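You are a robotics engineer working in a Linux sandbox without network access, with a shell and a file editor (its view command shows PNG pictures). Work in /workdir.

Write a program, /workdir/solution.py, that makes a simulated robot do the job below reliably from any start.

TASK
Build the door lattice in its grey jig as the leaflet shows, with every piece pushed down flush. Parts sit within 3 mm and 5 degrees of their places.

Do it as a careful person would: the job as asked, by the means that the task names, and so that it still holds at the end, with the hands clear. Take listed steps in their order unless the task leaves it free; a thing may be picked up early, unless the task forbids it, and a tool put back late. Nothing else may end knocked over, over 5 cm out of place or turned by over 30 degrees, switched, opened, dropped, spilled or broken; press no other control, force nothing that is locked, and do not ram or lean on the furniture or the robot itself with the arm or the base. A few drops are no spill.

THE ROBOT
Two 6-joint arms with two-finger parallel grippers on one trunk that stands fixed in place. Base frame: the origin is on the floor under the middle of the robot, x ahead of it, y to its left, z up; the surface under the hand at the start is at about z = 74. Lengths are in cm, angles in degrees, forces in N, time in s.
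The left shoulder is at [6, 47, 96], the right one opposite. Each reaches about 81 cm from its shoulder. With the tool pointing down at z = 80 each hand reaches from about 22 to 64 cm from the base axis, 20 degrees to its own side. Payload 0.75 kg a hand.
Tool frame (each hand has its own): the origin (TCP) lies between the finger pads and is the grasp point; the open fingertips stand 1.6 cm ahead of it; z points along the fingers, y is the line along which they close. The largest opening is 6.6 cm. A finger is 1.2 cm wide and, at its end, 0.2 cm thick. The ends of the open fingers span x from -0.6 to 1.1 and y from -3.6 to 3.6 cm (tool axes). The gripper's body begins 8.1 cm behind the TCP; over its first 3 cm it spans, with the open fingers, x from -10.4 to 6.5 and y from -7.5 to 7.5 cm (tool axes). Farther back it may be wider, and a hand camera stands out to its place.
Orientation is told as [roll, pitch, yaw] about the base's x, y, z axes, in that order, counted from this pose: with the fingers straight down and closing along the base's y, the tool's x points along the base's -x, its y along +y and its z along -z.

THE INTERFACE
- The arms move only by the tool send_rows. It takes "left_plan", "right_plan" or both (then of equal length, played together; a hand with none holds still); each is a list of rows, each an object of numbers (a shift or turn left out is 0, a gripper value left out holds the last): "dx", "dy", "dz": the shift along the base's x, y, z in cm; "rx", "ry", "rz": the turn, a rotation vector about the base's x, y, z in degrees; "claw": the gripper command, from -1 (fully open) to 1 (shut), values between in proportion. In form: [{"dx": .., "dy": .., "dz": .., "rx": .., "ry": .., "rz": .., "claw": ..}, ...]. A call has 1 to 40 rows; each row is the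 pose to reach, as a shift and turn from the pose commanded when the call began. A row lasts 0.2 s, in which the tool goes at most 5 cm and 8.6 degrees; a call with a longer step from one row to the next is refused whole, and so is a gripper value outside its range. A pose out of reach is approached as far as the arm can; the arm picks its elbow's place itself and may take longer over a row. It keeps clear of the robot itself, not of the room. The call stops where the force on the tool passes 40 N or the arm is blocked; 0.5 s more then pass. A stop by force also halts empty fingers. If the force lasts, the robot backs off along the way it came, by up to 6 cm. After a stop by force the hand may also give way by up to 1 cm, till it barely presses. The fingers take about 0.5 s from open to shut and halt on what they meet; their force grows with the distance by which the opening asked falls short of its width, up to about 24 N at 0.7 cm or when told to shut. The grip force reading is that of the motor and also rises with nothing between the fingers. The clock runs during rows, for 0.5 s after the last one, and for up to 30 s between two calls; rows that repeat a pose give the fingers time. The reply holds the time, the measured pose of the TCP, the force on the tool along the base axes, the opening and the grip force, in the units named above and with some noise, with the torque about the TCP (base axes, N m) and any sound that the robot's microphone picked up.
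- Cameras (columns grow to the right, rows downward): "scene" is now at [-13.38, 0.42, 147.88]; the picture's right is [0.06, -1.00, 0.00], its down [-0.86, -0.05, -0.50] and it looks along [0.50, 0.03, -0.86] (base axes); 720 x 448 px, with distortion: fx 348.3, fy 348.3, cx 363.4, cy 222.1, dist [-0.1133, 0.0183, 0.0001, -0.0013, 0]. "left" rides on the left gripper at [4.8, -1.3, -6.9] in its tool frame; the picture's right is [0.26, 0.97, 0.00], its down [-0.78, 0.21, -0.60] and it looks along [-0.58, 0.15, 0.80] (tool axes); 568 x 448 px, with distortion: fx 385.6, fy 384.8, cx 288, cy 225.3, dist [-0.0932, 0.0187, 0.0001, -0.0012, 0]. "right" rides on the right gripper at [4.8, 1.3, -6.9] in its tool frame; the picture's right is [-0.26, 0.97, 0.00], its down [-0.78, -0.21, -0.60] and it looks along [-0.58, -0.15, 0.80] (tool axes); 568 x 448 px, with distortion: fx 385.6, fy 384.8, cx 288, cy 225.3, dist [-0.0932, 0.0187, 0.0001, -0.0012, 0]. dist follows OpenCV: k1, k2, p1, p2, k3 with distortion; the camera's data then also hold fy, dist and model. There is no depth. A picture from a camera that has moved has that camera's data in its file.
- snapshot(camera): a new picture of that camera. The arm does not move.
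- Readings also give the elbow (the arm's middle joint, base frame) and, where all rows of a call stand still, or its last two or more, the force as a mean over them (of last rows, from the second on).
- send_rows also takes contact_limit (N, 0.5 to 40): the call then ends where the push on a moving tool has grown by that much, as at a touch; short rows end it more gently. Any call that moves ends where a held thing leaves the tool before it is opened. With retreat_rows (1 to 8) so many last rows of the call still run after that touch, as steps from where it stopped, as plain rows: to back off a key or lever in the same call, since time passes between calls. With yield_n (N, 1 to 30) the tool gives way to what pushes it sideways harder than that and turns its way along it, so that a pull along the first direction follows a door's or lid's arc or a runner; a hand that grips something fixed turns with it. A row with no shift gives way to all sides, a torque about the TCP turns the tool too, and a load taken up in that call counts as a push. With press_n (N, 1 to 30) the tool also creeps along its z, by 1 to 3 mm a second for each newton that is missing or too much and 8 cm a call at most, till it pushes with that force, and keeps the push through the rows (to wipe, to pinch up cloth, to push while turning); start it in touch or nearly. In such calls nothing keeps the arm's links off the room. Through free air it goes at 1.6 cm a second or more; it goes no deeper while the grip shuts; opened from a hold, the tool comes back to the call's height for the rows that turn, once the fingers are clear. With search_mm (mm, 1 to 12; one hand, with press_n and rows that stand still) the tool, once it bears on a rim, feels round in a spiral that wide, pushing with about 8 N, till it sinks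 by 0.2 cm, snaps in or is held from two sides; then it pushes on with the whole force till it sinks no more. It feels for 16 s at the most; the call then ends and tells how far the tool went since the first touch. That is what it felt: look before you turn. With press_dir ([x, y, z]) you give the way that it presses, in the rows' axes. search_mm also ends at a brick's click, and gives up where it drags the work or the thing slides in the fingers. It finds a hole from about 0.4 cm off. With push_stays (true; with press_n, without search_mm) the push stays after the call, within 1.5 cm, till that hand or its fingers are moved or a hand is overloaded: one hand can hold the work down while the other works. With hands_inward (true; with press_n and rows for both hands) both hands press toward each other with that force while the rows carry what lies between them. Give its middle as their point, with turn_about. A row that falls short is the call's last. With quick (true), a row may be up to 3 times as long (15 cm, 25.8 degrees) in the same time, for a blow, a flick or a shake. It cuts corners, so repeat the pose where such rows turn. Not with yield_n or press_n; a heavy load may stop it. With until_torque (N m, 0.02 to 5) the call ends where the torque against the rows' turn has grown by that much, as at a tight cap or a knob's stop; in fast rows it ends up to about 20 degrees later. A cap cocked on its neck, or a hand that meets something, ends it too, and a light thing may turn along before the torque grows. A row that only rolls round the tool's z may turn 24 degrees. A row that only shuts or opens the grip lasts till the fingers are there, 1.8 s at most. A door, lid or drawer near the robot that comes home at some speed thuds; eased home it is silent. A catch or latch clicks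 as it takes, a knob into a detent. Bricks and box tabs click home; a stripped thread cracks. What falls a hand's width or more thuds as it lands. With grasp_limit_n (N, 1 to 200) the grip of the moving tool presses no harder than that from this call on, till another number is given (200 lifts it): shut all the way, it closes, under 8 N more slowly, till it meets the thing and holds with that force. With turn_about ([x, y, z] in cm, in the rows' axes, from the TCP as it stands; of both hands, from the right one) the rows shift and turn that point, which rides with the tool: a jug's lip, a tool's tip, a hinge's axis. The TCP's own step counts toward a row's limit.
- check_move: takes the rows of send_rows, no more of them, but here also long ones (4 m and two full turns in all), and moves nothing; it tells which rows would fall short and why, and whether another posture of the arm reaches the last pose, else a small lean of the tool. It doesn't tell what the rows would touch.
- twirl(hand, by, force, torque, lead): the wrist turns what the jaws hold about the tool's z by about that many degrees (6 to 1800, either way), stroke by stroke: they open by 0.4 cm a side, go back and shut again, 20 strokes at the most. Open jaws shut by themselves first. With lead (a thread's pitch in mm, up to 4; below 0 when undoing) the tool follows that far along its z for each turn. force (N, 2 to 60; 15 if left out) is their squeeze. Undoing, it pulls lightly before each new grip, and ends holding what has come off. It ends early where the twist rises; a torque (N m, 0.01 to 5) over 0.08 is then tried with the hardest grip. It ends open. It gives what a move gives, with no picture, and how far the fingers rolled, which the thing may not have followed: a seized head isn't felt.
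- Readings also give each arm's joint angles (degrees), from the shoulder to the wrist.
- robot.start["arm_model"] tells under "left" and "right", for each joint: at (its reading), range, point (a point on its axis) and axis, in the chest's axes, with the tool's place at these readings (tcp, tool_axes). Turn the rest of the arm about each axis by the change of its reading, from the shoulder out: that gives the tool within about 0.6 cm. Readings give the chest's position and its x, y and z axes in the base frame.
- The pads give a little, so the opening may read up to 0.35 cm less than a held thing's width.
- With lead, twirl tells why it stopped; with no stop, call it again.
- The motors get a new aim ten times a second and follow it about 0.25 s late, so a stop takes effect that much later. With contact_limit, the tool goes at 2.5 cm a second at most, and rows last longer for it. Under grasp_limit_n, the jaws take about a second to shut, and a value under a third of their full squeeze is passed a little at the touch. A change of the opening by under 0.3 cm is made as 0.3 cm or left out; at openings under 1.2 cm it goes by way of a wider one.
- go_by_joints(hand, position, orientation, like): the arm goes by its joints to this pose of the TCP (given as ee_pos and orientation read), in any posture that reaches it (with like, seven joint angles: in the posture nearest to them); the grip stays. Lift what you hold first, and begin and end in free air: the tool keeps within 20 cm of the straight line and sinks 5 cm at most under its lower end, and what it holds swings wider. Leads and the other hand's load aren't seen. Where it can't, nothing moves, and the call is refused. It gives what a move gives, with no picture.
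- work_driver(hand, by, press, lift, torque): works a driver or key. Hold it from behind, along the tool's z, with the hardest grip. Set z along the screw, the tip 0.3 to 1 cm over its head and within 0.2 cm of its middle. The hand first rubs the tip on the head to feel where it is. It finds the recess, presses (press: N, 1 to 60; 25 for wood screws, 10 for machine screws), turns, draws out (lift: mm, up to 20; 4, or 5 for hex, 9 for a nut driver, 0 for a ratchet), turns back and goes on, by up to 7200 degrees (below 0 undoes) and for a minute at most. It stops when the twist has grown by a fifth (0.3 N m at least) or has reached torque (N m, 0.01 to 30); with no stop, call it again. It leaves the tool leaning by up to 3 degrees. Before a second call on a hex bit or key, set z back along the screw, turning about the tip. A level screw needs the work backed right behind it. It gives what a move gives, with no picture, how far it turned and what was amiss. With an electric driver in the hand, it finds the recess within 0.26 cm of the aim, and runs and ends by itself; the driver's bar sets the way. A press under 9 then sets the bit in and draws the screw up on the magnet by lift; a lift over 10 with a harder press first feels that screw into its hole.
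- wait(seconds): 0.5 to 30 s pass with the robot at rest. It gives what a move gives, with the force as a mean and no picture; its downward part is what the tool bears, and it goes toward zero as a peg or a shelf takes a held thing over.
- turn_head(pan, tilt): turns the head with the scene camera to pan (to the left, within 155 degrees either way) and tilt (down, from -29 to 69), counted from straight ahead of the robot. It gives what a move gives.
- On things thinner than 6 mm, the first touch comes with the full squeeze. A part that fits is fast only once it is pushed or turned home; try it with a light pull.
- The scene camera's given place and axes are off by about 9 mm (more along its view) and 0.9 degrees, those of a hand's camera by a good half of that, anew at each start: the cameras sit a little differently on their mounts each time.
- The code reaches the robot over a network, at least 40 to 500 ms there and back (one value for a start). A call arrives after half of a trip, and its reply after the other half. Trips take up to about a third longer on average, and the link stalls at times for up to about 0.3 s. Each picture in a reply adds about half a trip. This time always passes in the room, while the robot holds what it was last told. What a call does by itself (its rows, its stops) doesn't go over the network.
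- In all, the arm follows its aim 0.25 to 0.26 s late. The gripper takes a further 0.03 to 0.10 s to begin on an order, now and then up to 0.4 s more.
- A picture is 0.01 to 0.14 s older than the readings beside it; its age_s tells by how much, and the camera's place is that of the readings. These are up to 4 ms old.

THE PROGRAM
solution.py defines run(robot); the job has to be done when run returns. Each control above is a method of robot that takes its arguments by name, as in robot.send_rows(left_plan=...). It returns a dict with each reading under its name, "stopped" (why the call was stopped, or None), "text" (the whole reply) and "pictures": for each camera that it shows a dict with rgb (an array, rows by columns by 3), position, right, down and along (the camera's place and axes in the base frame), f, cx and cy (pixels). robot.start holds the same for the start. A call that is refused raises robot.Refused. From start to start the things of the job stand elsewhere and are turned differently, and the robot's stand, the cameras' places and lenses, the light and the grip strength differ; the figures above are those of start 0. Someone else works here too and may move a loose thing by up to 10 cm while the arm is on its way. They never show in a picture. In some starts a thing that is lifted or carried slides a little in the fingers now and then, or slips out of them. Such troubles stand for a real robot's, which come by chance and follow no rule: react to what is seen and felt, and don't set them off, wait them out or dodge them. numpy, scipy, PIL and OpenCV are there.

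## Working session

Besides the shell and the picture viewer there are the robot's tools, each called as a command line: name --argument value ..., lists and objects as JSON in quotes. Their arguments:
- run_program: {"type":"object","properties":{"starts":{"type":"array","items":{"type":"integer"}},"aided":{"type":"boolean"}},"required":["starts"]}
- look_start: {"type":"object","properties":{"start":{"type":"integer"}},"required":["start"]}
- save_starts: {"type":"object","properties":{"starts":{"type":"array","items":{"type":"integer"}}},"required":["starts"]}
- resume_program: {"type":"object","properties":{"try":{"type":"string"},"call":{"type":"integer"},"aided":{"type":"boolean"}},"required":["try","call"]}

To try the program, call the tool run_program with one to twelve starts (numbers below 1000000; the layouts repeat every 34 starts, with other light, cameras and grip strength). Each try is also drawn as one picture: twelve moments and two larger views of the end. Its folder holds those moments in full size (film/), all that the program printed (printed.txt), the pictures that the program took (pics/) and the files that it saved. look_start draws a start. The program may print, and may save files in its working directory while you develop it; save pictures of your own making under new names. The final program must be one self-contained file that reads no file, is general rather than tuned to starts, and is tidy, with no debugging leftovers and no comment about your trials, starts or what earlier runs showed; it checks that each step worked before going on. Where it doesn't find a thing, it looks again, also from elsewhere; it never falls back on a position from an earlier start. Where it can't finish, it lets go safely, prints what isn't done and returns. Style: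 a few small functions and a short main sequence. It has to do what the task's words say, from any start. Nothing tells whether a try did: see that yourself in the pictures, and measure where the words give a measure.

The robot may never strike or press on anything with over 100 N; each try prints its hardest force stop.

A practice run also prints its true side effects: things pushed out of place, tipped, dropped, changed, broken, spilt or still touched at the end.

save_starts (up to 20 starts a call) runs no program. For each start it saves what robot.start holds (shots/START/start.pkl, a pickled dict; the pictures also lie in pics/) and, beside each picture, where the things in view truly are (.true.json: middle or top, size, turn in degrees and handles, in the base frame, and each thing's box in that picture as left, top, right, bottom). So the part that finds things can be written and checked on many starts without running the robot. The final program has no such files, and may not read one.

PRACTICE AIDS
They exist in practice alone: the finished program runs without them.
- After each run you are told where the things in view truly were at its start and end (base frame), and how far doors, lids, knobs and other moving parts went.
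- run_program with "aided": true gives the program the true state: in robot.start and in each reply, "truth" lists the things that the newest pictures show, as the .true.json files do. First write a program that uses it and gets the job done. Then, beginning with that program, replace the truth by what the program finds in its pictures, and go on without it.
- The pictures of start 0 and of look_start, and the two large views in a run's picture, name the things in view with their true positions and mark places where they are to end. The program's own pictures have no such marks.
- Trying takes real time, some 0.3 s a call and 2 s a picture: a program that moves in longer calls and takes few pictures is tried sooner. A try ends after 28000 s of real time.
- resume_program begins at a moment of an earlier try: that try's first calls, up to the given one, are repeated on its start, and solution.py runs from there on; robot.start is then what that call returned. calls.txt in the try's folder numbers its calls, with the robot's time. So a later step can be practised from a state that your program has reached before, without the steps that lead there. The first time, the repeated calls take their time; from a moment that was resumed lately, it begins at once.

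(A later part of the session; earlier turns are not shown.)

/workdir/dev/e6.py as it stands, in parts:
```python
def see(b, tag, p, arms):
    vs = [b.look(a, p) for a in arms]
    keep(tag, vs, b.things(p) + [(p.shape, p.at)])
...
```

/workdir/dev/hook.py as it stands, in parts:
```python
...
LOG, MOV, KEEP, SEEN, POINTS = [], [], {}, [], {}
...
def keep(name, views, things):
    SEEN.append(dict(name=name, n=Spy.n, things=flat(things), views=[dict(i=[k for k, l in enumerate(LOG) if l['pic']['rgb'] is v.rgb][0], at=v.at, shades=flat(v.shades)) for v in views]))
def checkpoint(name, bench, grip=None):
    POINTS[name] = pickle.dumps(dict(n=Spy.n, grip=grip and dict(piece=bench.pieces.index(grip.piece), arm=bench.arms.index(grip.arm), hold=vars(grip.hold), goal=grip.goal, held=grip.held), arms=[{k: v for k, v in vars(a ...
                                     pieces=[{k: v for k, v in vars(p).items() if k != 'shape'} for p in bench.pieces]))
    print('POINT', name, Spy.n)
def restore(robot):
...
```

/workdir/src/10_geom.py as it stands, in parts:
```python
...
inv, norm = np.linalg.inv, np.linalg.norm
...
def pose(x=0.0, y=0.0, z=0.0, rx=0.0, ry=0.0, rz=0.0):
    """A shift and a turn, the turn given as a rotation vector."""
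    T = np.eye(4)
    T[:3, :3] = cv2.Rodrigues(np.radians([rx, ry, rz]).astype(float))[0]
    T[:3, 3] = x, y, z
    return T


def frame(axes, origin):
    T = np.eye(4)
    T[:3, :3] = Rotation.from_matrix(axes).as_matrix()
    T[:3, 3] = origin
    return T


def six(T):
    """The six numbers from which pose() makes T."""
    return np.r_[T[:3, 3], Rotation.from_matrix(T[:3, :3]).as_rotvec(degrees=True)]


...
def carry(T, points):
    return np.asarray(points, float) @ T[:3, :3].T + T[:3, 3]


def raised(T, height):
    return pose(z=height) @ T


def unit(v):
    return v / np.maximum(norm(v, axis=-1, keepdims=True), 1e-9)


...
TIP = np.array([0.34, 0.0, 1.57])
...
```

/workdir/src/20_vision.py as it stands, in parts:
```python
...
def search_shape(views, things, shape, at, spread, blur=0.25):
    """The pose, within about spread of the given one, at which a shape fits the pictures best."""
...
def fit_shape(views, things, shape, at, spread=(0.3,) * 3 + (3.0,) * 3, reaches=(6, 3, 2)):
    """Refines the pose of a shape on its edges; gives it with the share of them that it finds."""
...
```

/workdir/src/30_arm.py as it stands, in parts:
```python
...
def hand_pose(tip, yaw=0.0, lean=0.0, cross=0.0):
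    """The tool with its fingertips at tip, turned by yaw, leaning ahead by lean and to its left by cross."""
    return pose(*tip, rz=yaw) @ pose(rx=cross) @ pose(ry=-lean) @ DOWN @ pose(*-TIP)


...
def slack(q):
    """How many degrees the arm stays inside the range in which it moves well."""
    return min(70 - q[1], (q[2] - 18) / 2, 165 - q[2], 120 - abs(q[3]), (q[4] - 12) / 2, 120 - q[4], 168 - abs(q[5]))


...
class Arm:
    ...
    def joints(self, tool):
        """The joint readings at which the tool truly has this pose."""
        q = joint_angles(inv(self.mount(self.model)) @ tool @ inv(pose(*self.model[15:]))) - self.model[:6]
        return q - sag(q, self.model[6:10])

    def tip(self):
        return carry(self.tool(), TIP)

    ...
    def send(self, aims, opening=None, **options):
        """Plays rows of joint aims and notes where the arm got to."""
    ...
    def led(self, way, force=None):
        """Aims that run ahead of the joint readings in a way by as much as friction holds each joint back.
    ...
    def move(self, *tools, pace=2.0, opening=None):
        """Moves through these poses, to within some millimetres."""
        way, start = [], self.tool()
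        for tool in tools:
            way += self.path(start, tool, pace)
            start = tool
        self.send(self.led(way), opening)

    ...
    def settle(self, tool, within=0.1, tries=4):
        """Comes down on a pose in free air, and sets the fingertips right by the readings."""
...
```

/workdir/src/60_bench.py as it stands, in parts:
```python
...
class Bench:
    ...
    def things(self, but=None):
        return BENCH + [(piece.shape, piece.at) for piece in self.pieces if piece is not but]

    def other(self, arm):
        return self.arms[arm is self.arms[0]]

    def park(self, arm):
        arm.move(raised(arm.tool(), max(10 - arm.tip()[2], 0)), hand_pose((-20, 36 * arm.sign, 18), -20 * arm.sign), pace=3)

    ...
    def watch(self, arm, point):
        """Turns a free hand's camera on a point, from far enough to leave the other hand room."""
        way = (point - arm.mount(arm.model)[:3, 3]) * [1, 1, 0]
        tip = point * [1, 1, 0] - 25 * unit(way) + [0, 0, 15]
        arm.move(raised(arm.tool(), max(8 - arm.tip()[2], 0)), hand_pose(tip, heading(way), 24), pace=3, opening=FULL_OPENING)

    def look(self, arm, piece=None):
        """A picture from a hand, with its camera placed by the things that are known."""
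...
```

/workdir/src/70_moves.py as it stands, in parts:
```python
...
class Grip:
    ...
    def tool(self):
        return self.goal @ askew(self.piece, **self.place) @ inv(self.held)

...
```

```bash
cd /workdir && cat src/20_vision.py src/40_survey.py dev/hook.py dev/e6.py dev/mk.py dev/seen.py dev/zoom.py dev/util.py dev/m1.py dev/p2.py
```

```text
# ------------------------------------------------------------------------------------ seeing

class View:
    """A picture, with the pose that the robot reads for its camera and the pose found for it."""

    def __init__(self, picture):
        self.rgb = picture['rgb']
        self.image = cv2.GaussianBlur(self.rgb.astype(np.float32), (0, 0), 0.7)
        self.focus = np.array([picture['f'], picture.get('fy', picture['f'])], float)
        self.centre = np.array([picture['cx'], picture['cy']], float)
        self.dist = np.array(picture.get('dist', np.zeros(5)), float)
        self.read = frame(np.c_[picture['right'], picture['down'], picture['along']], picture['position'])
        self.at = self.read
        self.shades = []

    def pixels(self, points):
        """Pixels of points that are given in the camera's frame."""
        depth = np.maximum(points[..., 2], 1e-2)
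        x, y = points[..., 0] / depth, points[..., 1] / depth
        k1, k2, p1, p2, _ = self.dist
        r2 = np.minimum(x * x + y * y, 2.5)
        radial = 1 + r2 * (k1 + k2 * r2)
        return np.stack([x * radial + 2 * p1 * x * y + p2 * (r2 + 2 * x * x),
                         y * radial + 2 * p2 * x * y + p1 * (r2 + 2 * y * y)], -1) * self.focus + self.centre

    def from_above(self, xs, ys, z):
        """The picture as it falls on a level grid; black where the camera does not see it."""
        x, y = np.meshgrid(xs, ys, indexing='ij')
        uv = self.pixels(carry(inv(self.at), np.stack([x, y, np.full_like(x, z)], -1))).astype(np.float32)
        return cv2.remap(self.image, uv, None, cv2.INTER_LINEAR)


def lookup(image, uv):
    return cv2.remap(image, uv.astype(np.float32), None, cv2.INTER_LINEAR, borderMode=cv2.BORDER_REPLICATE)


def cast(things, camera, rays):
    """For rays (x, y, 1) in the camera's frame: the depth, the expected colour and the thing they meet."""
    depth, colour, owner = np.full(len(rays), 1e4), np.zeros((len(rays), 3)), np.full(len(rays), -1)
    for index, (shape, at) in enumerate(things):
        local = inv(camera) @ at
        eye = inv(local)[:3, 3]
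        for block, (normals, offsets) in zip(shape.blocks, shape.planes):
            corners = carry(local, block).reshape(-1, 3)
            near = np.arange(len(rays) if corners[:, 2].max() > 0 else 0)
            if corners[:, 2].min() > 0.1:
                flat = corners[:, :2] / corners[:, 2:]
                (x0, y0), (x1, y1) = flat.min(0), flat.max(0)
                near = np.flatnonzero((rays[:, 0] > x0) & (rays[:, 0] < x1) & (rays[:, 1] > y0) & (rays[:, 1] < y1))
            if not len(near):
                continue
            slope = rays[near] @ local[:3, :3] @ normals.T + 1e-12
            reach = (offsets - normals @ eye) / slope
            entry = np.where(slope < 0, reach, -1e9)
            enter, leave = entry.max(1), np.where(slope > 0, reach, 1e9).min(1)
            hit = (enter > 0) & (enter < leave) & (enter < depth[near])
            light = 0.5 + 0.5 * np.clip(normals @ at[2, :3], -0.5, 1)
            depth[near[hit]], owner[near[hit]] = enter[hit], index
            colour[near[hit]] = shape.colour * light[entry.argmax(1)[hit], None]
    return depth, colour, owner


def edge_points(view, shape, at, spacing):
    """Points along the edges of a shape that fall inside the picture, and the edges' directions."""
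    local = inv(view.at) @ at
    start, run = shape.edges[:, 0], shape.edges[:, 1] - shape.edges[:, 0]
    distance = np.maximum(norm(carry(local, start + run / 2), axis=1), 8)
    counts = np.clip(np.round(norm(run, axis=1) / distance * view.focus[0] / spacing), 1, 150).astype(int)
    counts[norm(run, axis=1) > 80] = 0
    edge = np.repeat(np.arange(len(run)), counts)
    share = (np.arange(len(edge)) - np.repeat(np.cumsum(counts) - counts, counts) + 0.5) / counts[edge]
    points = start[edge] + run[edge] * share[:, None]
    seen = carry(local, points)
    uv = view.pixels(seen)
    inside = ((seen[:, 2] > 1) & (norm(seen[:, :2], axis=1) < 1.4 * seen[:, 2]) &
              (uv > 4).all(1) & (uv < np.array(view.rgb.shape[1::-1]) - 5).all(1))
    return points[inside], seen[inside], unit(run[edge[inside]]) @ local[:3, :3].T


class Outline:
    """The points on the edges of things that should show in a view, and the colour step across each."""

    def __init__(self, view, things, wanted=None, spacing=5.0):
        wanted = range(len(things)) if wanted is None else wanted
        parts = [edge_points(view, *things[i], spacing) for i in wanted]
        owner = np.repeat(wanted, [len(part[0]) for part in parts])
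        points, seen, along = (np.concatenate(column) for column in zip(*parts))
        across = np.cross(unit(seen), along)
        side = unit(across) * norm(seen, axis=1, keepdims=True) / view.focus[0]
        rays = np.concatenate([seen + step * side for step in (-2, -0.05, 0.05, 2)])
        depth, colour, met = cast(things + view.shades, view.at, rays / rays[:, 2:])
        depth, colour, met = depth.reshape(4, -1), colour.reshape(4, -1, 3), met.reshape(4, -1)
        front = np.where(depth[1] < depth[2], met[1], met[2])
        good = ((np.abs(np.minimum(depth[1], depth[2]) - seen[:, 2]) < 0.04) & (front == owner) &
                (met < len(things)).all(0) & (norm(across, axis=1) > 0.15) &
                (norm(colour[2] - colour[1], axis=1) > 25) &
                (norm(colour[0] - colour[1], axis=1) + norm(colour[3] - colour[2], axis=1) < 1))
        self.view, self.owner, self.points = view, owner[good], points[good]
        self.step = unit(colour[2] - colour[1])[good]
        self.uv = view.pixels(seen[good])
        tangent = unit(view.pixels(seen[good] + 0.01 * along[good]) - self.uv)
        normal = tangent[:, ::-1] * [1, -1]
        self.normal = normal * np.sign(((view.pixels(seen[good] + side[good]) - self.uv) * normal).sum(1))[:, None]
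        self.world = np.zeros_like(self.points)
        for i in wanted:
            self.world[self.owner == i] = carry(things[i][1], self.points[self.owner == i])

    def match(self, reach):
        """Looks across each point, up to reach pixels, for the expected colour step."""
        self.found, self.weight = self.uv, np.zeros(len(self.uv))
        if not len(self.uv):
            return self
        offsets = np.arange(-reach - 1, reach + 1.01, 0.5)
        line = self.uv[:, None] + offsets[:, None] * self.normal[:, None]
        tangent = (self.normal[:, ::-1] * [1, -1])[:, None]
        profile = sum(lookup(self.view.image, line + k * tangent) for k in (-1, 0, 1)) / 3
        rise = ((profile[:, 2:] - profile[:, :-2]) * self.step[:, None]).sum(2)
        offsets = offsets[1:-1]
        best = (rise * np.exp(-0.5 * (offsets / (reach + 0.5)) ** 2))[:, 1:-1].argmax(1) + 1
        before, peak, after = (rise[np.arange(len(rise)), best + k] for k in (-1, 0, 1))
        fine = 0.5 * (before - after) / np.minimum(before - 2 * peak + after, -1e-6)
        self.found = self.uv + (offsets[best] + 0.5 * np.clip(fine, -1, 1))[:, None] * self.normal
        self.weight = np.where((peak > 6) & (np.abs(fine) < 1), np.minimum(peak / 25, 1), 0)
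        return self

    def misses(self, seen):
        """By how many pixels points in the camera's frame miss the edges that were found."""
        return ((self.view.pixels(seen) - self.found) * self.normal).sum(1)

    def hits(self):
        return (self.weight > 0) & (np.abs(((self.uv - self.found) * self.normal).sum(1)) < 1.0)

    def contrast(self, uv, blur):
        """How well the picture bears out the colour steps, for many sets of pixels at once."""
        image = cv2.GaussianBlur(self.view.image, (0, 0), blur)
        gap = 1.2 * blur * self.normal
        rise = ((lookup(image, uv + gap) - lookup(image, uv - gap)) * self.step).sum(-1)
        return np.tanh(rise / 50).sum(-1)


def scatter(points, steps):
    """Copies of the points, each copy moved by one row of steps."""
    turns = Rotation.from_rotvec(steps[:, 3:], degrees=True).as_matrix()
    return points @ turns.transpose(0, 2, 1) + steps[:, None, :3]


def evolve(score, spread, rounds=6, crowd=1500):
    """The step of six numbers that scores best, by random search in a narrowing cloud."""
    random = np.random.default_rng(0)
    spread = np.array(spread, float)
    steps = random.normal(size=(crowd, 6)) * spread
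    steps[0] = 0
    for k in range(rounds):
        elite = steps[np.argsort(-score(steps, 0.7 ** k))[:crowd // 40]]
        steps = np.r_[elite, np.repeat(elite, 19, 0) + random.normal(size=(19 * len(elite), 6)) * spread * 0.3 * 0.62 ** k]
    return elite[0]


def search_camera(view, things, spread, blur=6.0):
    """Moves the view's camera, from far off, to where the things fit the picture best."""
    outline = Outline(view, things, spacing=18)
    seen = carry(inv(view.at), outline.world)
    step = evolve(lambda steps, k: outline.contrast(view.pixels(scatter(seen, steps)), max(blur * k, 1)), spread)
    view.at = view.at @ inv(pose(*step))


def solve(residuals, spread, so_far, scale):
    """Robust Gauss-Newton steps, with each unknown held near -so_far by its spread."""
    x = np.zeros(len(spread))
    r = residuals(x)
    J = np.stack([(residuals(x + 1e-3 * e) - r) / 1e-3 for e in np.eye(len(x))], 1)
    hold = (0.5 / spread) ** 2
    for _ in range(8):
        weight = 1 / (1 + ((r + J @ x) / scale) ** 2)
        x = -np.linalg.solve(J.T @ (J * weight[:, None]) + np.diag(hold), J.T @ (weight * r) + hold * so_far)
    return x


def fit_camera(view, things, spread=(0.1,) * 3 + (0.2,) * 3, reaches=(4, 2)):
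    """Refines the view's camera on the edges of the things; gives the share of them that it finds."""
    so_far = np.zeros(6)
    for reach in reaches:
        outline = Outline(view, things).match(reach)
        seen = carry(inv(view.at), outline.world)
        step = solve(lambda x: outline.weight * outline.misses(carry(pose(*x), seen)),
                     np.array(spread), so_far, max(reach / 5, 0.4))
        view.at, so_far = view.at @ inv(pose(*step)), so_far + step
    hits = (outline.weight > 0) & (np.abs(outline.misses(carry(pose(*step), seen))) < 0.7)
    return hits.sum() / max(len(hits), 100)


def search_shape(views, things, shape, at, spread, blur=0.25):
    """The pose, within about spread of the given one, at which a shape fits the pictures best."""
    outlines = [Outline(view, things + [(shape, at)], [len(things)], spacing=8) for view in views]
    outlines = [outline for outline in outlines if len(outline.uv)]

    def score(steps, k):
        total = -0.5 * ((steps / spread) ** 2).sum(1)
        for o in outlines:
            local = inv(o.view.at) @ at
            size = o.view.focus[0] / max(norm(local[:3, 3]), 8)
            total += o.contrast(o.view.pixels(carry(local, scatter(o.points, steps))), max(blur * size * k, 0.8))
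        return total

    return at @ pose(*evolve(score, spread))


def fit_shape(views, things, shape, at, spread=(0.3,) * 3 + (3.0,) * 3, reaches=(6, 3, 2)):
    """Refines the pose of a shape on its edges; gives it with the share of them that it finds."""
    so_far = np.zeros(6)
    for reach in reaches:
        outlines = [Outline(view, things + [(shape, at)], [len(things)], 3).match(reach) for view in views]

        def misses(x):
            return np.concatenate([o.misses(carry(inv(o.view.at) @ at @ pose(*x), o.points)) for o in outlines])

        weight = np.concatenate([o.weight for o in outlines])
        step = solve(lambda x: weight * misses(x), np.array(spread), so_far, max(reach / 5, 0.5))
        hits = (weight > 0) & (np.abs(misses(step)) < 1.0)
        at, so_far = at @ pose(*step), so_far + step
    return at, hits.sum() / max(len(hits), 40)


# ------------------------------------------------------------------------------------ finding the bench

def find_jig(view, things):
    """The jig's pose in the base frame, from a picture of the scene camera; None if it does not show."""
    grid, table = 0.25, 74.0
    xs, ys = np.arange(15, 105, grid), np.arange(-70, 75, grid)
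    top = view.from_above(xs, ys, table + 1.5)
    brightness = top.sum(2) + 1
    wood = np.clip(12 * (top[..., 0] - top[..., 2]) / brightness, -1, 1) * (brightness > 150)
    offsets = np.stack(np.meshgrid(np.arange(-24, 24, grid), np.arange(-36, 50, grid), [0], indexing='ij'), -1)[:, :, 0]
    best = []
    for yaw in np.arange(-15, 15.1, 1.5):
        x, y, _ = np.moveaxis(carry(pose(rz=-yaw), offsets), -1, 0)
        pattern = sum(weight * ((x > x0 - m) & (x < x1 + m) & (y > y0 - m) & (y < y1 + m))
                      for x0, x1, y0, y1 in TRAYS for weight, m in ((2, 0), (-1, 2.5)))
        _, score, _, (column, row) = cv2.minMaxLoc(cv2.matchTemplate(wood, pattern.astype(np.float32), cv2.TM_CCORR))
        best.append((score, xs[row] + 24, ys[column] + 36, yaw))
    _, x, y, yaw = max(best)
    view.at = inv(pose(x, y, table - TABLE, rz=yaw)) @ view.read
    search_camera(view, things, [1, 1, 1.5, 0.3, 0.3, 1], blur=3)
    if fit_camera(view, things, (2,) * 6, (3, 2, 2)) < 0.5:
        return None
    jig = six(view.read @ inv(view.at))
    sight = jig[:3] - view.read[:3, 3]
    return pose(*view.read[:3, 3] + sight * (table - TABLE - view.read[2, 3]) / sight[2], rz=jig[5])


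def find_fingers(arm):
    """Finds where the hand's camera sits, from the fingertips in its picture."""
    backdrop = (Shape('jig', [box(-200, 200, -200, 200, 20, 21)]), np.eye(4))
    for opening in (6.6, 5.5, 4.5):
        arm.grip(opening)
        view = arm.snapshot()
        view.at, view.shades = arm.given_camera, []
        things = fingers(np.eye(4), arm.opening, FINGER_POINT) + [backdrop]
        for spread, blur in ((0.7, 25), (0.25, 6)):
            search_camera(view, things, [spread] * 3 + [0.01] * 3, blur)
        if fit_camera(view, things, [0.5] * 3 + [0.15] * 3, (6, 3, 2, 2)) > 0.48:
            arm.camera = view.at
            return arm.grip(FULL_OPENING)
    raise Trouble(f'the {arm.side} camera does not show its fingers')


SURVEY = [((-8, 8, 14), -35, 10, 0), ((-8, 4, 9), -10, 15, -10), ((2, 6, 7), -40, 38, 0), ((-2, 10, 7), -90, 25, 15),
          ((-6, 2, 6), 0, 35, 0), ((-9, 8, 6), -70, 0, 0), ((-14, 14, 8), -20, 0, 0), ((-12, 24, 9), -50, 15, 0)]


def calibrate(arm, things):
    """Looks at the jig from a round of poses, and learns from that where the hand truly is."""
    for (x, y, z), yaw, lean, cross in SURVEY:
        arm.move(hand_pose((x, y * arm.sign, z), yaw * arm.sign, lean, cross * arm.sign))
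        if arm.camera is arm.given_camera:
            find_fingers(arm)
        view = arm.snapshot()
        doubt = 0.5 ** len(arm.sightings)
        if doubt > 0.1:
            search_camera(view, things, np.array([1.6] * 3 + [3.0] * 3) * doubt, max(12 * doubt, 4))
        share = fit_camera(view, things, (1,) * 3 + (2,) * 3, (5, 3, 2))
        if share > 0.55:
            arm.learn(view)
    if len(arm.sightings) < 5:
        raise Trouble(f'the {arm.side} camera does not show the jig')


import pickle, time, base64, zlib
LOG, MOV, KEEP, SEEN, POINTS = [], [], {}, [], {}
class Spy:
    n = 0
    def __init__(s, robot): s.robot, s.start, s.Refused = robot, robot.start, robot.Refused
    def __getattr__(s, name):
        def call(**kw):
            r = getattr(s.robot, name)(**kw); Spy.n += 1
            if name == 'snapshot': LOG.append(dict(cam=kw['camera'], pic=r['pictures'][kw['camera']], n=Spy.n))
            else: MOV.append(dict(name=name, kw=kw, n=Spy.n, r={k: v for k, v in r.items() if k != 'pictures'}))
            if r.get('stopped'): print('   STOP', Spy.n, r['stopped'])
            t = r.get('text', '')
            for line in t.split('\n'):
                if line.strip() and not line.strip().startswith(('left_', 'right_', 'left joints', 'right joints', 'clock', 'chest', 'head')) and name != 'snapshot': print('   SAYS', Spy.n, line[:200])
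            return r
        return call
np.set_printoptions(precision=2, suppress=True, linewidth=220)
def flat(things): return [(dict(vars(s)), at) for s, at in things]
def keep(name, views, things):
    SEEN.append(dict(name=name, n=Spy.n, things=flat(things), views=[dict(i=[k for k, l in enumerate(LOG) if l['pic']['rgb'] is v.rgb][0], at=v.at, shades=flat(v.shades)) for v in views]))
def checkpoint(name, bench, grip=None):
    POINTS[name] = pickle.dumps(dict(n=Spy.n, grip=grip and dict(piece=bench.pieces.index(grip.piece), arm=bench.arms.index(grip.arm), hold=vars(grip.hold), goal=grip.goal, held=grip.held), arms=[{k: v for k, v in vars(a).items() if k != 'robot'} for a in bench.arms],
                                     pieces=[{k: v for k, v in vars(p).items() if k != 'shape'} for p in bench.pieces]))
    print('POINT', name, Spy.n)
def restore(robot):
    if STATE is None: return None
    S = pickle.loads(zlib.decompress(base64.b64decode(STATE))); Spy.n = S['n']
    b = Bench.__new__(Bench); b.robot = robot; b.arms = []; b.pieces = []
    for d in S['arms']:
        a = Arm.__new__(Arm); a.strain = np.zeros(6); vars(a).update(d); a.robot = robot; b.arms.append(a)
    for d in S['pieces']:
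        p = Piece(d['name'], d['kind'], d['laps_up'], d['at']); vars(p).update(d); b.pieces.append(p)
    if S.get('grip'):
        d = S['grip']; h = Hold.__new__(Hold); vars(h).update(d['hold'])
        b.grip = Grip(b.pieces[d['piece']], Leg(0, b.arms[d['arm']], h, None, d['goal'])); b.grip.held = d['held']
    return b
def run(robot):
    try: main(Spy(robot))
    finally: pickle.dump((LOG, MOV, KEEP, robot.start, SEEN, POINTS), open('log.pkl', 'wb'))
def see(b, tag, p, arms):
    vs = [b.look(a, p) for a in arms]
    keep(tag, vs, b.things(p) + [(p.shape, p.at)])
def trip(b, p):
    g = next_leg(b.arms, p); arm, other = g.arm, b.other(g.arm)
    print(p.name, arm.side, g.hold.note, g.last)
    b.park(other)
    grip = Grip(p, g)
    arm.move(raised(arm.tool(), max(5 - arm.tip()[2], 0)), raised(g.source @ g.hold.tool, 6), opening=FULL_OPENING)
    see(b, p.name + ' before', p, [arm])
    grip.take(g.source)
    arm.move(raised(g.goal, CARRY_LEVEL - g.goal[2, 3]) @ inv(grip.held))
    p.at = arm.tool() @ grip.held
    see(b, p.name + ' held', p, [arm])
    checkpoint(p.name + (' held' if g.last else ' stop'), b, grip)
    finish(b, p, grip, g.last)
    return g.last
def finish(b, p, grip, last):
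    arm = grip.arm
    (seating(p, grip.hold) if last else set_down)(grip)
    grip.let_go()
    p.at = grip.goal
    arm.move(raised(arm.tool(), 6), opening=FULL_OPENING)
    see(b, p.name + ' after', p, [arm])
    if last:
        b.watch(arm, grip.goal[:3, 3]); see(b, p.name + ' far', p, [arm])
def main(robot):
    b = restore(robot)
    if b is None:
        b = Bench(robot); b.survey(); checkpoint('cal', b)
    if hasattr(b, 'grip'): finish(b, b.grip.piece, b.grip, True); checkpoint(f'done{FIRST}', b)
    for k, (kind, up, place) in list(enumerate(leaflet()))[FIRST:LAST]:
        p = [p for p in b.pieces if p.kind == kind and p.laps_up == up and getattr(p, 'place', None) is None][0]
        p.place = place
        while not trip(b, p): pass
        checkpoint(f'done{k + 1}', b)
FIRST, LAST = 5, 8
# mk.py experiment [run point]
import sys,glob,pickle,base64,zlib,py_compile
state=None
if len(sys.argv)>2:
    d=glob.glob(f'/workdir/runs/{int(sys.argv[2]):03d}_*')[0] if '_' not in sys.argv[2] else '/workdir/runs/'+sys.argv[2]
    raw=pickle.load(open(d+'/log.pkl','rb'))[5][sys.argv[3]]
    state=base64.b64encode(zlib.compress(raw)).decode(); print('resume',d.split('/')[-1],'call',pickle.loads(raw)['n'])
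s=''.join(open(f).read() for f in sorted(glob.glob('/workdir/src/[1-8]*.py')))+open('/workdir/dev/hook.py').read()+f'STATE = {state!r}\n'+open(sys.argv[1]).read()
open('/workdir/solution.py','w').write(s); py_compile.compile('/workdir/solution.py',doraise=True)
# seen.py run pattern [scale] [cols] [raw]: overlays of kept views whose name matches
exec(open('/workdir/dev/util.py').read())
import re
LOG,MOV,KEEP,start,SEEN,POINTS=load(sys.argv[1])
ims=[]
for k,S in enumerate(SEEN):
    vs,th=seen_views(LOG,S)
    for i,v in enumerate(vs):
        if re.search(sys.argv[2],f"#{k} {S['name']} v{i}"):
            ims.append(overlay(v,th,[len(th)-1],scale=float(sys.argv[3]) if len(sys.argv)>3 else 1,text=f"{k} {S['name']} {S['n']}",dots=len(sys.argv)<6))
mont(ims,min(len(ims),int(sys.argv[4]) if len(sys.argv)>4 else 4),'/workdir/tmp/s.png'); print(len(SEEN),len(ims))
# zoom.py run first last view x,y,z [x,y,z ..] : zoomed crops round jig points, with the jig's and the piece's model edges
exec(open('/workdir/dev/util.py').read())
LOG,MOV,KEEP,start,SEEN,POINTS=load(sys.argv[1])
def crop(v,P,half=30,scale=6,things=(),text=''):
    c=v.pixels(carry(inv(v.at),P)); c=np.round(c).astype(int)
    pad=cv2.copyMakeBorder(v.rgb[:,:,::-1],200,200,200,200,cv2.BORDER_CONSTANT)
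    c=np.clip(c,-100,[660,540])
    im=cv2.resize(pad[c[1]-half+200:c[1]+half+200,c[0]-half+200:c[0]+half+200],None,fx=scale,fy=scale,interpolation=cv2.INTER_CUBIC)
    im=np.clip(255*(im/255.)**0.7,0,255).astype(np.uint8)
    for (sh,at),col in things:
        for a,b in sh.edges:
            if min(norm(carry(at,a)-P),norm(carry(at,b)-P))>3: continue
            pts=carry(inv(v.at)@at,a+(b-a)*np.linspace(0,1,12)[:,None]); uv=(v.pixels(pts)-c+half+.5)*scale-.5
            cv2.polylines(im,[np.round(uv*8).astype(np.int32)],False,col,1,cv2.LINE_AA,3)
    im=np.ascontiguousarray(im[::-1,::-1]); cv2.putText(im,text,(5,20),0,0.6,(0,255,255),2); return im
ims=[]; pts=[np.array(eval(a),float) for a in sys.argv[5:]]
for P in pts:
  for k,S in list(enumerate(SEEN))[int(sys.argv[2]):int(sys.argv[3])]:
    vs,th=seen_views(LOG,S); v=vs[int(sys.argv[4])]
    ims.append(crop(v,P,text=f"{k} {S['name']}"))
mont(ims,len(ims)//len(pts),'/workdir/tmp/s.png')
import glob,pickle,sys,time
for f in sorted(glob.glob('/workdir/src/[1-8]*.py')): exec(compile(open(f).read(),f,'exec'))
sys.path.insert(0,'/workdir/dev')
from mont import mont, plot
np.set_printoptions(precision=2,suppress=True,linewidth=220)
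def rundir(n=None):
    return sorted(glob.glob('/workdir/runs/*_*'),key=lambda s:int(s.split('/')[-1].split('_')[0]))[-1] if n in (None,'-') else glob.glob(f'/workdir/runs/{int(n):03d}_*')[0]
def overlay(view,things,wanted=None,scale=2,flip=True,reach=2,text='',dots=True):
    o=Outline(view,things,wanted,4).match(reach); im=cv2.resize(view.rgb[:,:,::-1],None,fx=scale,fy=scale,interpolation=cv2.INTER_CUBIC)
    for p,h,w in zip(o.uv if dots else [],o.hits(),o.weight):
        cv2.circle(im,tuple(np.round(((p+.5)*scale-.5)*8).astype(int)),8,(255,0,0) if w==0 else (0,200,0) if h else (0,0,255),-1,cv2.LINE_AA,3)
    im=np.ascontiguousarray(im[::-1,::-1]) if flip else im
    cv2.putText(im,text,(5,25),0,0.7,(0,255,255),2); return im
def unflat(L):
    out=[]
    for d,at in L:
        s=Shape.__new__(Shape); vars(s).update(d); out.append((s,at))
    return out
def load(n=None):
    d='/workdir/runs/'+n if isinstance(n,str) and '_' in n else rundir(n)
    return pickle.load(open(d+'/log.pkl','rb'))
def seen_views(LOG,S):
    vs=[]
    for w in S['views']:
        v=View(LOG[w['i']]['pic']); v.at=w['at']; v.shades=unflat(w['shades']); vs.append(v)
    return vs,unflat(S['things'])
def keep(*a): pass
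exec(open('/workdir/dev/util.py').read())
def fitall(run,ks,idx):
    LOG,MOV,KEEP,start,SEEN,POINTS=load(run)
    for k in ks:
        vs,th=seen_views(LOG,SEEN[k])
        ups=[i for i,(s,at) in enumerate(th) if abs(at[2,3]+.1)<.01 and abs(at[0,3])<.1 and abs(at[1,3])>1 and len(s.blocks)==6]
        for i in ups:
            sh,at=th[i]; rest=[t for j,t in enumerate(th) if j!=i]
            sc=[]
            for z in np.arange(0,1.3,.1):
                os_=[Outline(v,rest+[(sh,raised(at,z))],[len(rest)],4).match(2) for v in vs]
                sc.append(sum(o.hits().sum() for o in os_)/sum(len(o.uv) for o in os_))
            z=.1*np.argmax(sc); T,share=fit_shape(vs,rest,sh,raised(at,z),(.03,.01,.3,.2,1,.05),(3,2,2))
            print(run,k,at[:2,3],round(z,1),round(max(sc),2),six(inv(at)@T),round(share,2))
fitall(19,[5,11],0); fitall(21,[0,1],0)
LOG,MOV,KEEP,start,SEEN,POINTS=load(19)
exec(open('/workdir/dev/zoom.py').read().split("def crop")[1].split("ims=[]")[0].join(["def crop",""]))
ims=[]
for k,i,P in ((11,1,(-10.2,-3.3,.5)),(11,1,(-10.2,3.3,.5)),(11,1,(-3.3,3.3,.5)),(11,0,(3.3,3.3,.5)),(12,0,(-10.2,-3.3,.5)),(2,0,(3.3,10.2,.5))):
    vs,th=seen_views(LOG,SEEN[k]); ims.append(crop(vs[i],np.array(P),40,7))
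mont(ims,3,'tmp/s.png')
exec(open('/workdir/dev/util.py').read())
S=pickle.loads(load(13)[5]['cal']); arms=[]
for d in S['arms']:
    a=Arm.__new__(Arm); vars(a).update(d); arms.append(a)
print(six(arms[0].jig), [a.mount(a.model)[:3,3] for a in arms])
P=tray_pieces()+[Piece('ring','ring',True,pose(x,y,-1.3,rz=r)) for x,y,r in ((17.3,-34.4,10),(3.8,-34.8,30),(-6.2,-36.9,50),(-20,-29,70))]
for kind,up,place in leaflet():
    p=[p for p in P if p.kind==kind and p.laps_up==up][0]; P.remove(p); p.place=place
    line=f'{p.name} {kind} {place[:2,3]}'; t=time.time()
    for k in range(3):
        g=next_leg(arms,p); arm,hold,goal=g.arm,g.hold,g.goal
        if hold is None: line+=' NONE'; break
        line+=f' | {g.cost:.1f} {arm.side} {hold.note} room {room(arm,g.source@hold.tool):.1f} {room(arm,raised(goal,.7)@hold.tool):.1f} yaw {heading(goal[:2,0]):.0f}'; p.at=goal
        if norm(goal[:3,3]-place[:3,3])<.1: break
    print(line,round(time.time()-t,1))
```

View /workdir/start0/pics/000_scene.png

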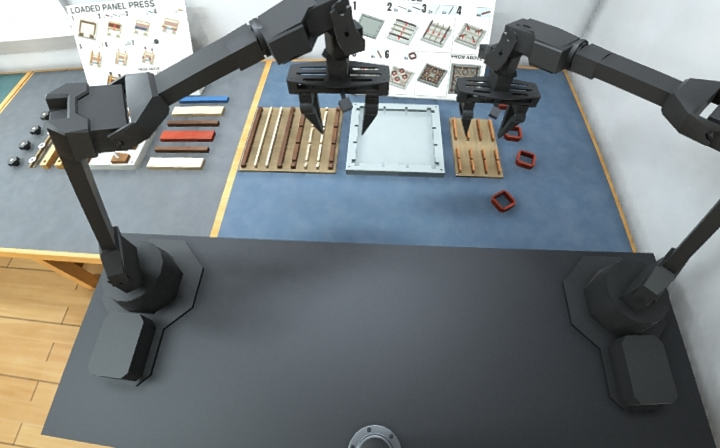

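```bash
cd /workdir && cat > dev/e8.py <<'EOF'
def state(b, tag, ps):
    for a in b.arms: b.watch(a, np.array([0,0,0.]))
    for a in b.arms: a.rest()
    vs=[b.look(a) for a in b.arms]
    for p in ps:
        rest=b.things(p); best=None
        for h in (0,0.45,0.9,1.3):
            T=search_shape(vs,rest,p.shape,raised(p.place,h),np.array([.2,.08,.2,2,1,.3]))
            T,share=fit_shape(vs,rest,p.shape,T,(.3,.1,.3,3,1,.5),(3,2,2))
            if best is None or share>best[0]: best=share,T
        p.at=best[1]
        print(tag,p.name,round(best[0],2),six(inv(p.place)@p.at))
    keep(tag,vs,b.things(ps[0])+[(ps[0].shape,ps[0].at)])
def main(robot):
    b = restore(robot)
    ups=b.pieces[4:8]
    for a in b.arms: b.park(a)
    state(b,'first',ups)
    for p,arm in ((ups[0],b.arms[0]),(ups[1],b.arms[0]),(ups[3],b.arms[1]),(ups[2],b.arms[1])):
        b.park(b.other(arm))
        y=p.place[1,3]
        at=lambda x,z: hand_pose((x,y,z),0,20)
        arm.move(at(-13.2,4),opening=0)
        arm.settle(at(-13.2,1.3),0.1)
        arm.move(at(-13.1,0.9),pace=0.1)
        see(b,p.name+' pre',p,[arm])
        arm.move(at(-12.0,0.9),pace=0.04)
        print('pushed',arm.tip())
        arm.move(at(-13.0,1.0),pace=0.1)
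        see(b,p.name+' post',p,[arm])
        arm.move(at(-13.0,5))
    for a in b.arms: b.park(a)
    state(b,'second',ups)
    checkpoint('pushed',b)
EOF
python3 dev/mk.py dev/e8.py 22 done8; ls runs
```

```text
resume 022_start0 call 383
001_start0
003_start0
004_start0
005_start0
006_start0
007_start0
008_start0
009_start0
009_start1
010_start2
010_start3
010_start4
010_start5
010_start6
010_start7
010_start8
010_start9
011_start2
012_start2
013_start0
014_start0
015_start0
016_start0
017_start0
018_start0
019_start0
020_start0
021_start0
022_start0
```

resume_program --try "022_start0" --call 383

```text
start 0: the program crashed; ended at 867 s after 14 calls; force stops 0; side effects: none; picture: runs/023_start0/film.png
truly, at the start (base frame, cm): 
truly, at the end (base frame, cm): 
    look left 0.46 [-0.02  0.04  0.07 -0.06  0.07  0.16]
    look right 0.52 [ 0.01  0.01  0.01 -0.02 -0.06 -0.01]
first bar 5 0.84 [-0.24  0.06  1.23  1.67  0.18 -0.28]
first bar 6 0.9 [ 0.4   0.01  1.22 -1.3  -0.77 -0.14]
first bar 7 0.93 [ 0.06  0.04  0.91 -5.75 -0.56 -0.43]
first bar 8 0.93 [ 0.04  0.    0.85 -4.18 -0.75 -0.16]
      settle [ 0.04 -0.05  0.04]
Traceback (most recent call last):
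  File "solution.py", line 1004, in run
    try: main(Spy(robot))
         ~~~~^^^^^^^^^^^^
  File "solution.py", line 1032, in main
    see(b,p.name+' pre',p,[arm])
    ^^^
NameError: name 'see' is not defined. Did you mean: 'set'?
```

```bash
cd /workdir && cat >> dev/hook.py <<'EOF'
def see(b, tag, p, arms):
    vs = [b.look(a, p) for a in arms]
    keep(tag, vs, b.things(p) + [(p.shape, p.at)])
EOF
python3 dev/seen.py 23 first 2 2 raw; python3 dev/mk.py dev/e8.py 22 done8
```

```text
1 2
resume 022_start0 call 383
```

View /workdir/tmp/s.png

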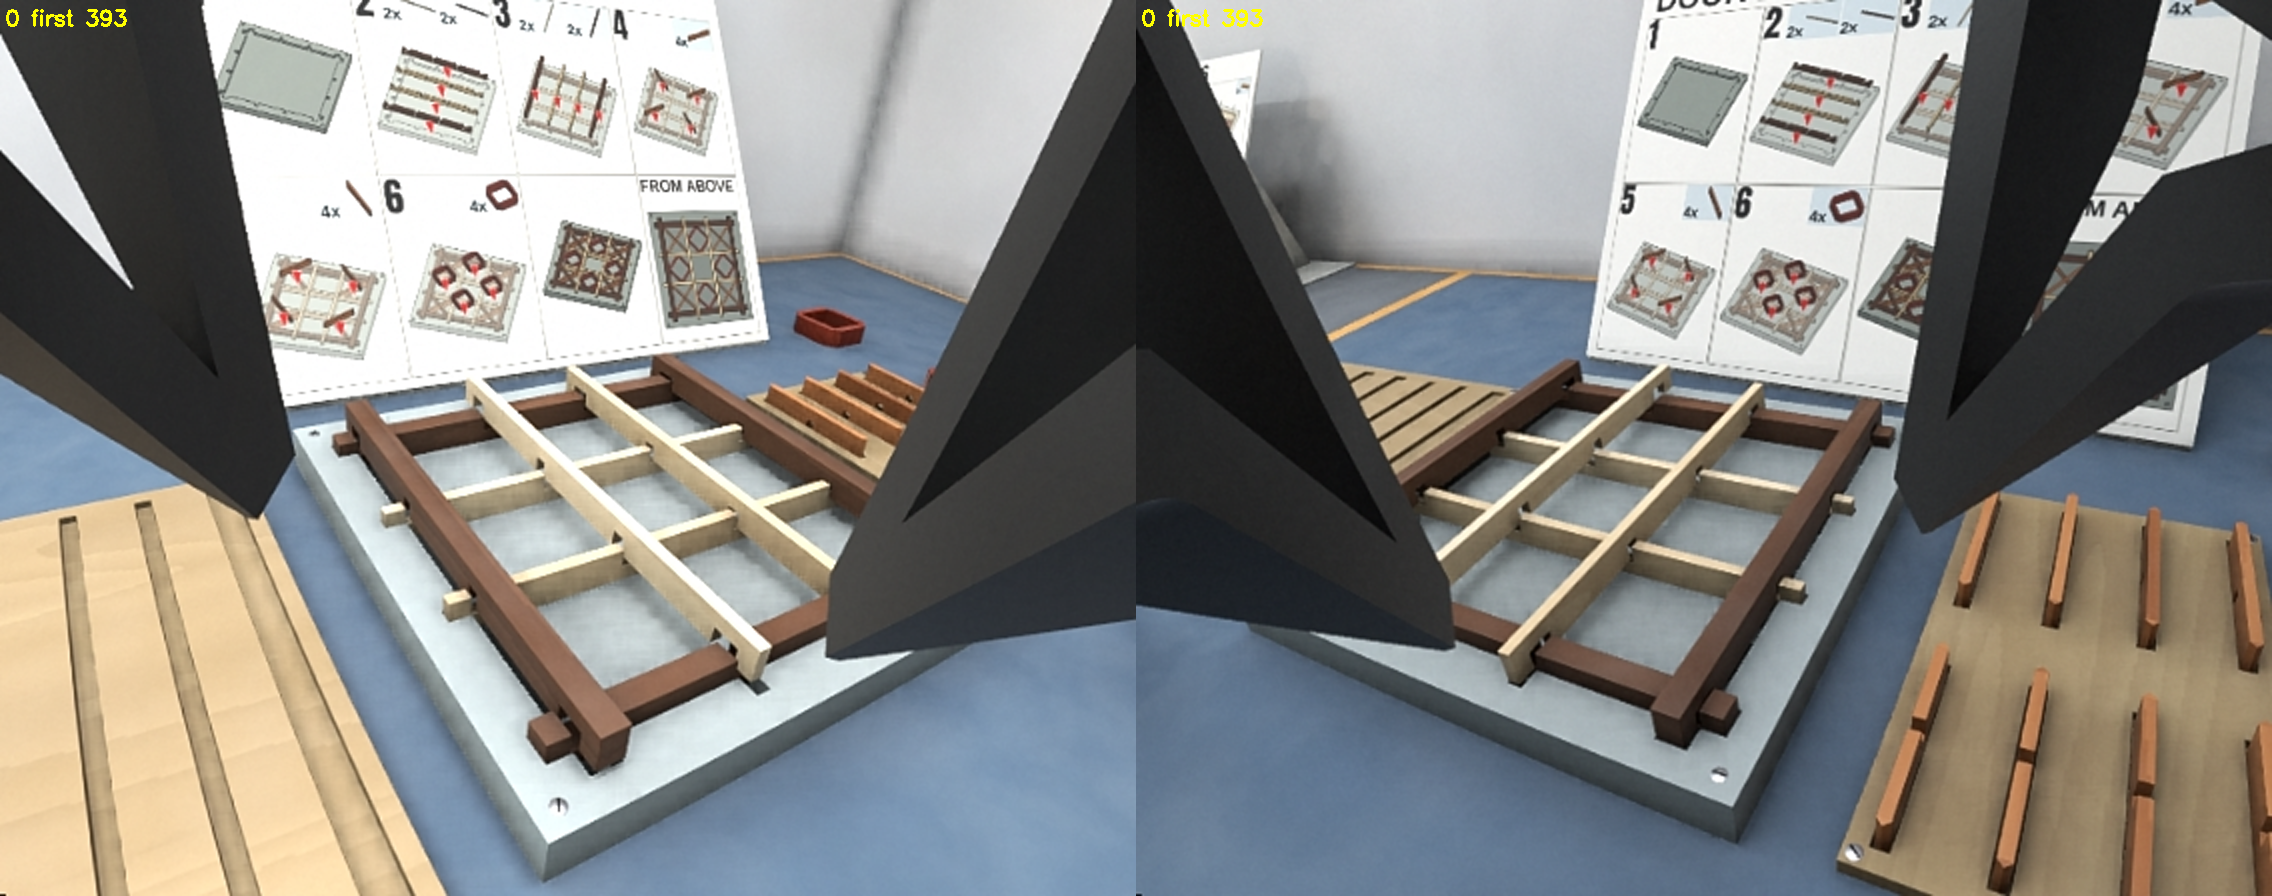

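resume_program --try "022_start0" --call 383

```text
start 0: the program ran to its end; ended at 976 s after 64 calls; force stops 0; side effects: none; picture: runs/024_start0/film.png
truly, at the start (base frame, cm): 
truly, at the end (base frame, cm): 
    look left 0.46 [-0.02  0.04  0.08 -0.08  0.1   0.12]
    look right 0.52 [ 0.01  0.02  0.02 -0.02 -0.03  0.  ]
first bar 5 0.83 [-0.23  0.06  1.23  1.55  0.11 -0.24]
first bar 6 0.91 [ 0.39  0.03  1.23 -0.08 -0.78 -0.13]
first bar 7 0.96 [ 0.06  0.07  0.91 -4.35 -0.58 -0.41]
first bar 8 0.92 [ 0.04  0.    0.85 -4.23 -0.71 -0.12]
      settle [-0.01 -0.01  0.05]
    look left 0.9 [ 0.04 -0.03 -0.04  0.09 -0.04  0.15]
pushed [-12.53  10.09   0.75]
    look left 0.89 [ 0.03  0.01 -0.04  0.18 -0.02  0.17]
      settle [-0.01  0.02  0.07]
    look left 0.85 [ 0.02 -0.02 -0.02  0.05 -0.03  0.15]
pushed [-12.06   3.24   0.88]
    look left 0.81 [ 0.03 -0.05 -0.03 -0.01 -0.04  0.18]
      settle [-0.01  0.02 -0.01]
    look right 0.83 [-0.07 -0.03 -0.03  0.13  0.02 -0.08]
pushed [-12.3  -10.11   0.8 ]
    look right 0.81 [-0.05 -0.02 -0.02  0.17 -0.02 -0.07]
      settle [ 0.05 -0.03 -0.  ]
    look right 0.86 [-0.01 -0.02  0.    0.19 -0.12 -0.08]
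pushed [-12.28  -3.24   0.77]
    look right 0.83 [-0.01 -0.02 -0.03  0.18 -0.18 -0.06]
    look left 0.8 [-0.04  0.05  0.08 -0.01  0.08  0.15]
    look right 0.84 [ 0.01  0.03  0.01 -0.07 -0.01 -0.01]
second bar 5 0.83 [-0.23  0.06  1.23  1.57  0.13 -0.24]
second bar 6 0.91 [ 0.4   0.02  1.23 -1.11 -0.76 -0.14]
second bar 7 0.94 [ 0.06  0.05  0.92 -5.35 -0.57 -0.41]
second bar 8 0.93 [ 0.04  0.    0.85 -4.16 -0.71 -0.14]
POINT pushed 447
```

```bash
cd /workdir && sed -n '/^def state/,/keep(tag/p' dev/e8.py >> dev/hook.py && cat > dev/e9.py <<'EOF'
def main(robot):
    b = restore(robot)
    ups=b.pieces[4:8]
    arm=b.arms[1]
    for x,y,yaw,lean in ((-10.2,-10.2,60,0),(-3.3,-10.2,60,0),(3.3,-10.2,40,15),(-10.2,-3.3,70,0),(-3.3,-3.3,70,10)):
        at=lambda z: hand_pose((x,y,z),yaw,lean)@pose(x=-0.48*(lean>0))
        print('press',x,y,'slack',slack(arm.joints(at(1.5))))
        arm.move(at(4),opening=0)
        arm.settle(at(2.1),0.1)
        arm.move(at(1.5),pace=0.1)
        for F in (0,4,8,12,16,20,24,0):
            z=arm.tip()[2]
            try: arm.send(arm.led([arm.joints(at(z-0.05))]*5,np.array([0,0,-F])))
            except Trouble as e: print(e); break
            print('   F',F,carry(arm.tool(),TIP+[0.48*(lean>0),0,0]),MOV[-1]['r']['right_wrist_force'])
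        arm.move(at(4),pace=0.5)
    for a in b.arms: b.park(a)
    state(b,'second',ups)
    checkpoint('pressed',b)
EOF
python3 dev/mk.py dev/e9.py 24 pushed
```

```text
resume 024_start0 call 447
```

resume_program --try "024_start0" --call 447

```text
start 0: the program ran to its end; ended at 1128 s after 75 calls; force stops 0; side effects: none; picture: runs/025_start0/film.png
truly, at the start (base frame, cm): 
truly, at the end (base frame, cm): 
[-7.4, -7.5, 16.7]
   F 20 [-10.22 -10.26   1.45] [6.2, 5.4, 9.7]
   F 24 [-10.22 -10.26   1.42] [5.4, 4.0, 13.3]
   F 0 [-10.25 -10.29   1.23] [-4.8, -4.4, 3.9]
press -3.3 -10.2 slack 9.640905623367502
      settle [0.02 0.05 0.18]
      settle [-0.22 -0.13 -0.44]
      settle [ 0.27 -0.12  0.25]
      settle [-0.14  0.07 -0.2 ]
   F 0 [ -3.2  -10.16   1.74] [14.1, 10.1, -3.2]
   F 4 [ -3.4  -10.23   1.54] [9.8, 7.8, -1.5]
   F 8 [ -3.37 -10.31   1.44] [-13.2, -10.3, 8.6]
   F 12 [ -3.38 -10.31   1.43] [10.7, 8.8, 5.8]
   F 16 [ -3.36 -10.32   1.41] [3.0, 2.5, 17.1]
   F 20 [ -3.35 -10.33   1.39] [5.2, 5.2, 20.0]
   F 24 [ -3.37 -10.33   1.39] [-4.2, -4.6, 10.6]
   F 0 [ -3.19 -10.16   1.41] [2.4, 1.3, 2.5]
press 3.3 -10.2 slack 7.740700781552675
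      settle [-0.1  -0.12 -0.14]
      settle [0.07 0.05 0.01]
   F 0 [  3.29 -10.2    1.68] [16.7, 11.9, -3.5]
   F 4 [  3.29 -10.34   1.58] [13.3, 8.5, -2.1]
   F 8 [  3.15 -10.33   1.56] [-13.9, -8.7, 2.9]
   F 12 [  3.16 -10.33   1.54] [3.2, 1.9, 4.3]
   F 16 [  3.19 -10.32   1.51] [-0.2, -1.0, 16.8]
   F 20 [  3.18 -10.32   1.52] [10.4, 6.4, 10.6]
   F 24 [  3.2  -10.32   1.48] [-11.9, -7.6, 21.8]
   F 0 [  3.21 -10.19   1.55] [15.4, 8.6, -4.5]
press -10.2 -3.3 slack 11.98776917274867
      settle [0.07 0.02 0.14]
      settle [ 0.02  0.08 -0.03]
   F 0 [-10.18  -3.34   1.56] [10.4, 10.6, -2.7]
   F 4 [-10.19  -3.38   1.52] [-6.5, -5.6, 3.9]
   F 8 [-10.19  -3.43   1.46] [-2.3, -1.5, 8.0]
   F 12 [-10.41  -3.54   1.04] [1.3, 2.3, -0.3]
   F 16 [-10.37  -3.47   0.9 ] [-6.5, -6.3, 16.3]
   F 20 [-10.38  -3.46   0.82] [-1.9, -0.3, 15.4]
   F 24 [-10.36  -3.47   0.82] [-6.7, -6.1, 22.9]
   F 0 [-10.23  -3.33   0.83] [5.8, 6.9, -1.7]
press -3.3 -3.3 slack 3.2122463474441787
      settle [-0.02  0.03 -0.04]
   F 0 [-3.25 -3.32  1.96] [-2.4, -3.0, -1.9]
   F 4 [-3.35 -3.31  1.91] [12.0, 8.5, -1.6]
   F 8 [-3.64 -3.53  1.3 ] [5.1, 4.9, -1.4]
   F 12 [-3.43 -3.53  0.7 ] [8.0, 7.2, 10.2]
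   F 16 [-3.43 -3.53  0.7 ] [1.9, 0.2, 9.4]
   F 20 [-3.44 -3.52  0.71] [-8.0, -7.0, 9.0]
   F 24 [-3.41 -3.52  0.69] [-12.4, -11.6, 24.0]
   F 0 [-3.39 -3.29  1.08] [-7.0, -6.6, -1.3]
    look left 0.7 [ 0.01  0.04  0.06  0.    0.03 -0.03]
    look right 0.67 [ 0.02  0.06  0.01  0.01 -0.08 -0.01]
second bar 5 0.82 [-0.26  0.06  1.26  1.08 -0.05 -0.23]
second bar 6 0.92 [ 0.38  0.03  1.24  0.61 -0.89 -0.12]
second bar 7 1.0 [ 0.03  0.02 -0.01 -0.87 -0.13 -0.17]
second bar 8 0.93 [ 0.02 -0.02  0.75 -3.16 -1.27 -0.1 ]
POINT pressed 522
```

```bash
cd /workdir && head -20 runs/025_start0/printed.txt; cat > dev/e10.py <<'EOF'
def aim(eye, target):
    z=unit(np.subtract(target,eye).astype(float)); x=unit(np.cross([0,0,1.],z)); return frame(np.c_[x,np.cross(z,x),z],eye)
def main(robot):
    b = restore(robot)
    arm=b.arms[1]
    for tip,yaw,lean in (((-13,-11,2.6),40,10),((-13,-12.5,2.0),80,15),((-6,-12.5,2.4),80,20),((1,-12.5,2.4),70,25),((7,-12.5,2.4),50,34),((-12,-5,2.6),30,15),((-12,2,2.6),40,25),((-12,9,2.6),50,35)):
        T=hand_pose(tip,yaw,lean); print(tip,slack(arm.joints(T)))
        arm.move(raised(T,2),T,opening=6.6)
        see(b,str(tip),b.pieces[7],[arm])
EOF
python3 dev/mk.py dev/e10.py 25 pressed
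```

```text
press -10.2 -10.2 slack 23.272362901328847
      settle [-0.07 -0.06 -0.04]
   F 0 [-10.17 -10.18   1.49] [1.9, 2.5, 0.3]
   F 4 [-10.29 -10.32   1.49] [1.9, 2.1, -1.6]
   F 8 [-10.21 -10.25   1.47] [-5.3, -3.3, 10.2]
   F 12 [-10.22 -10.25   1.48] [-1.5, -2.1, 2.1]
   F 16 [-10.21 -10.25   1.45] [-7.4, -7.5, 16.7]
   F 20 [-10.22 -10.26   1.45] [6.2, 5.4, 9.7]
   F 24 [-10.22 -10.26   1.42] [5.4, 4.0, 13.3]
   F 0 [-10.25 -10.29   1.23] [-4.8, -4.4, 3.9]
press -3.3 -10.2 slack 9.640905623367502
      settle [0.02 0.05 0.18]
      settle [-0.22 -0.13 -0.44]
      settle [ 0.27 -0.12  0.25]
      settle [-0.14  0.07 -0.2 ]
   F 0 [ -3.2  -10.16   1.74] [14.1, 10.1, -3.2]
   F 4 [ -3.4  -10.23   1.54] [9.8, 7.8, -1.5]
   F 8 [ -3.37 -10.31   1.44] [-13.2, -10.3, 8.6]
   F 12 [ -3.38 -10.31   1.43] [10.7, 8.8, 5.8]
   F 16 [ -3.36 -10.32   1.41] [3.0, 2.5, 17.1]
resume 025_start0 call 522
```

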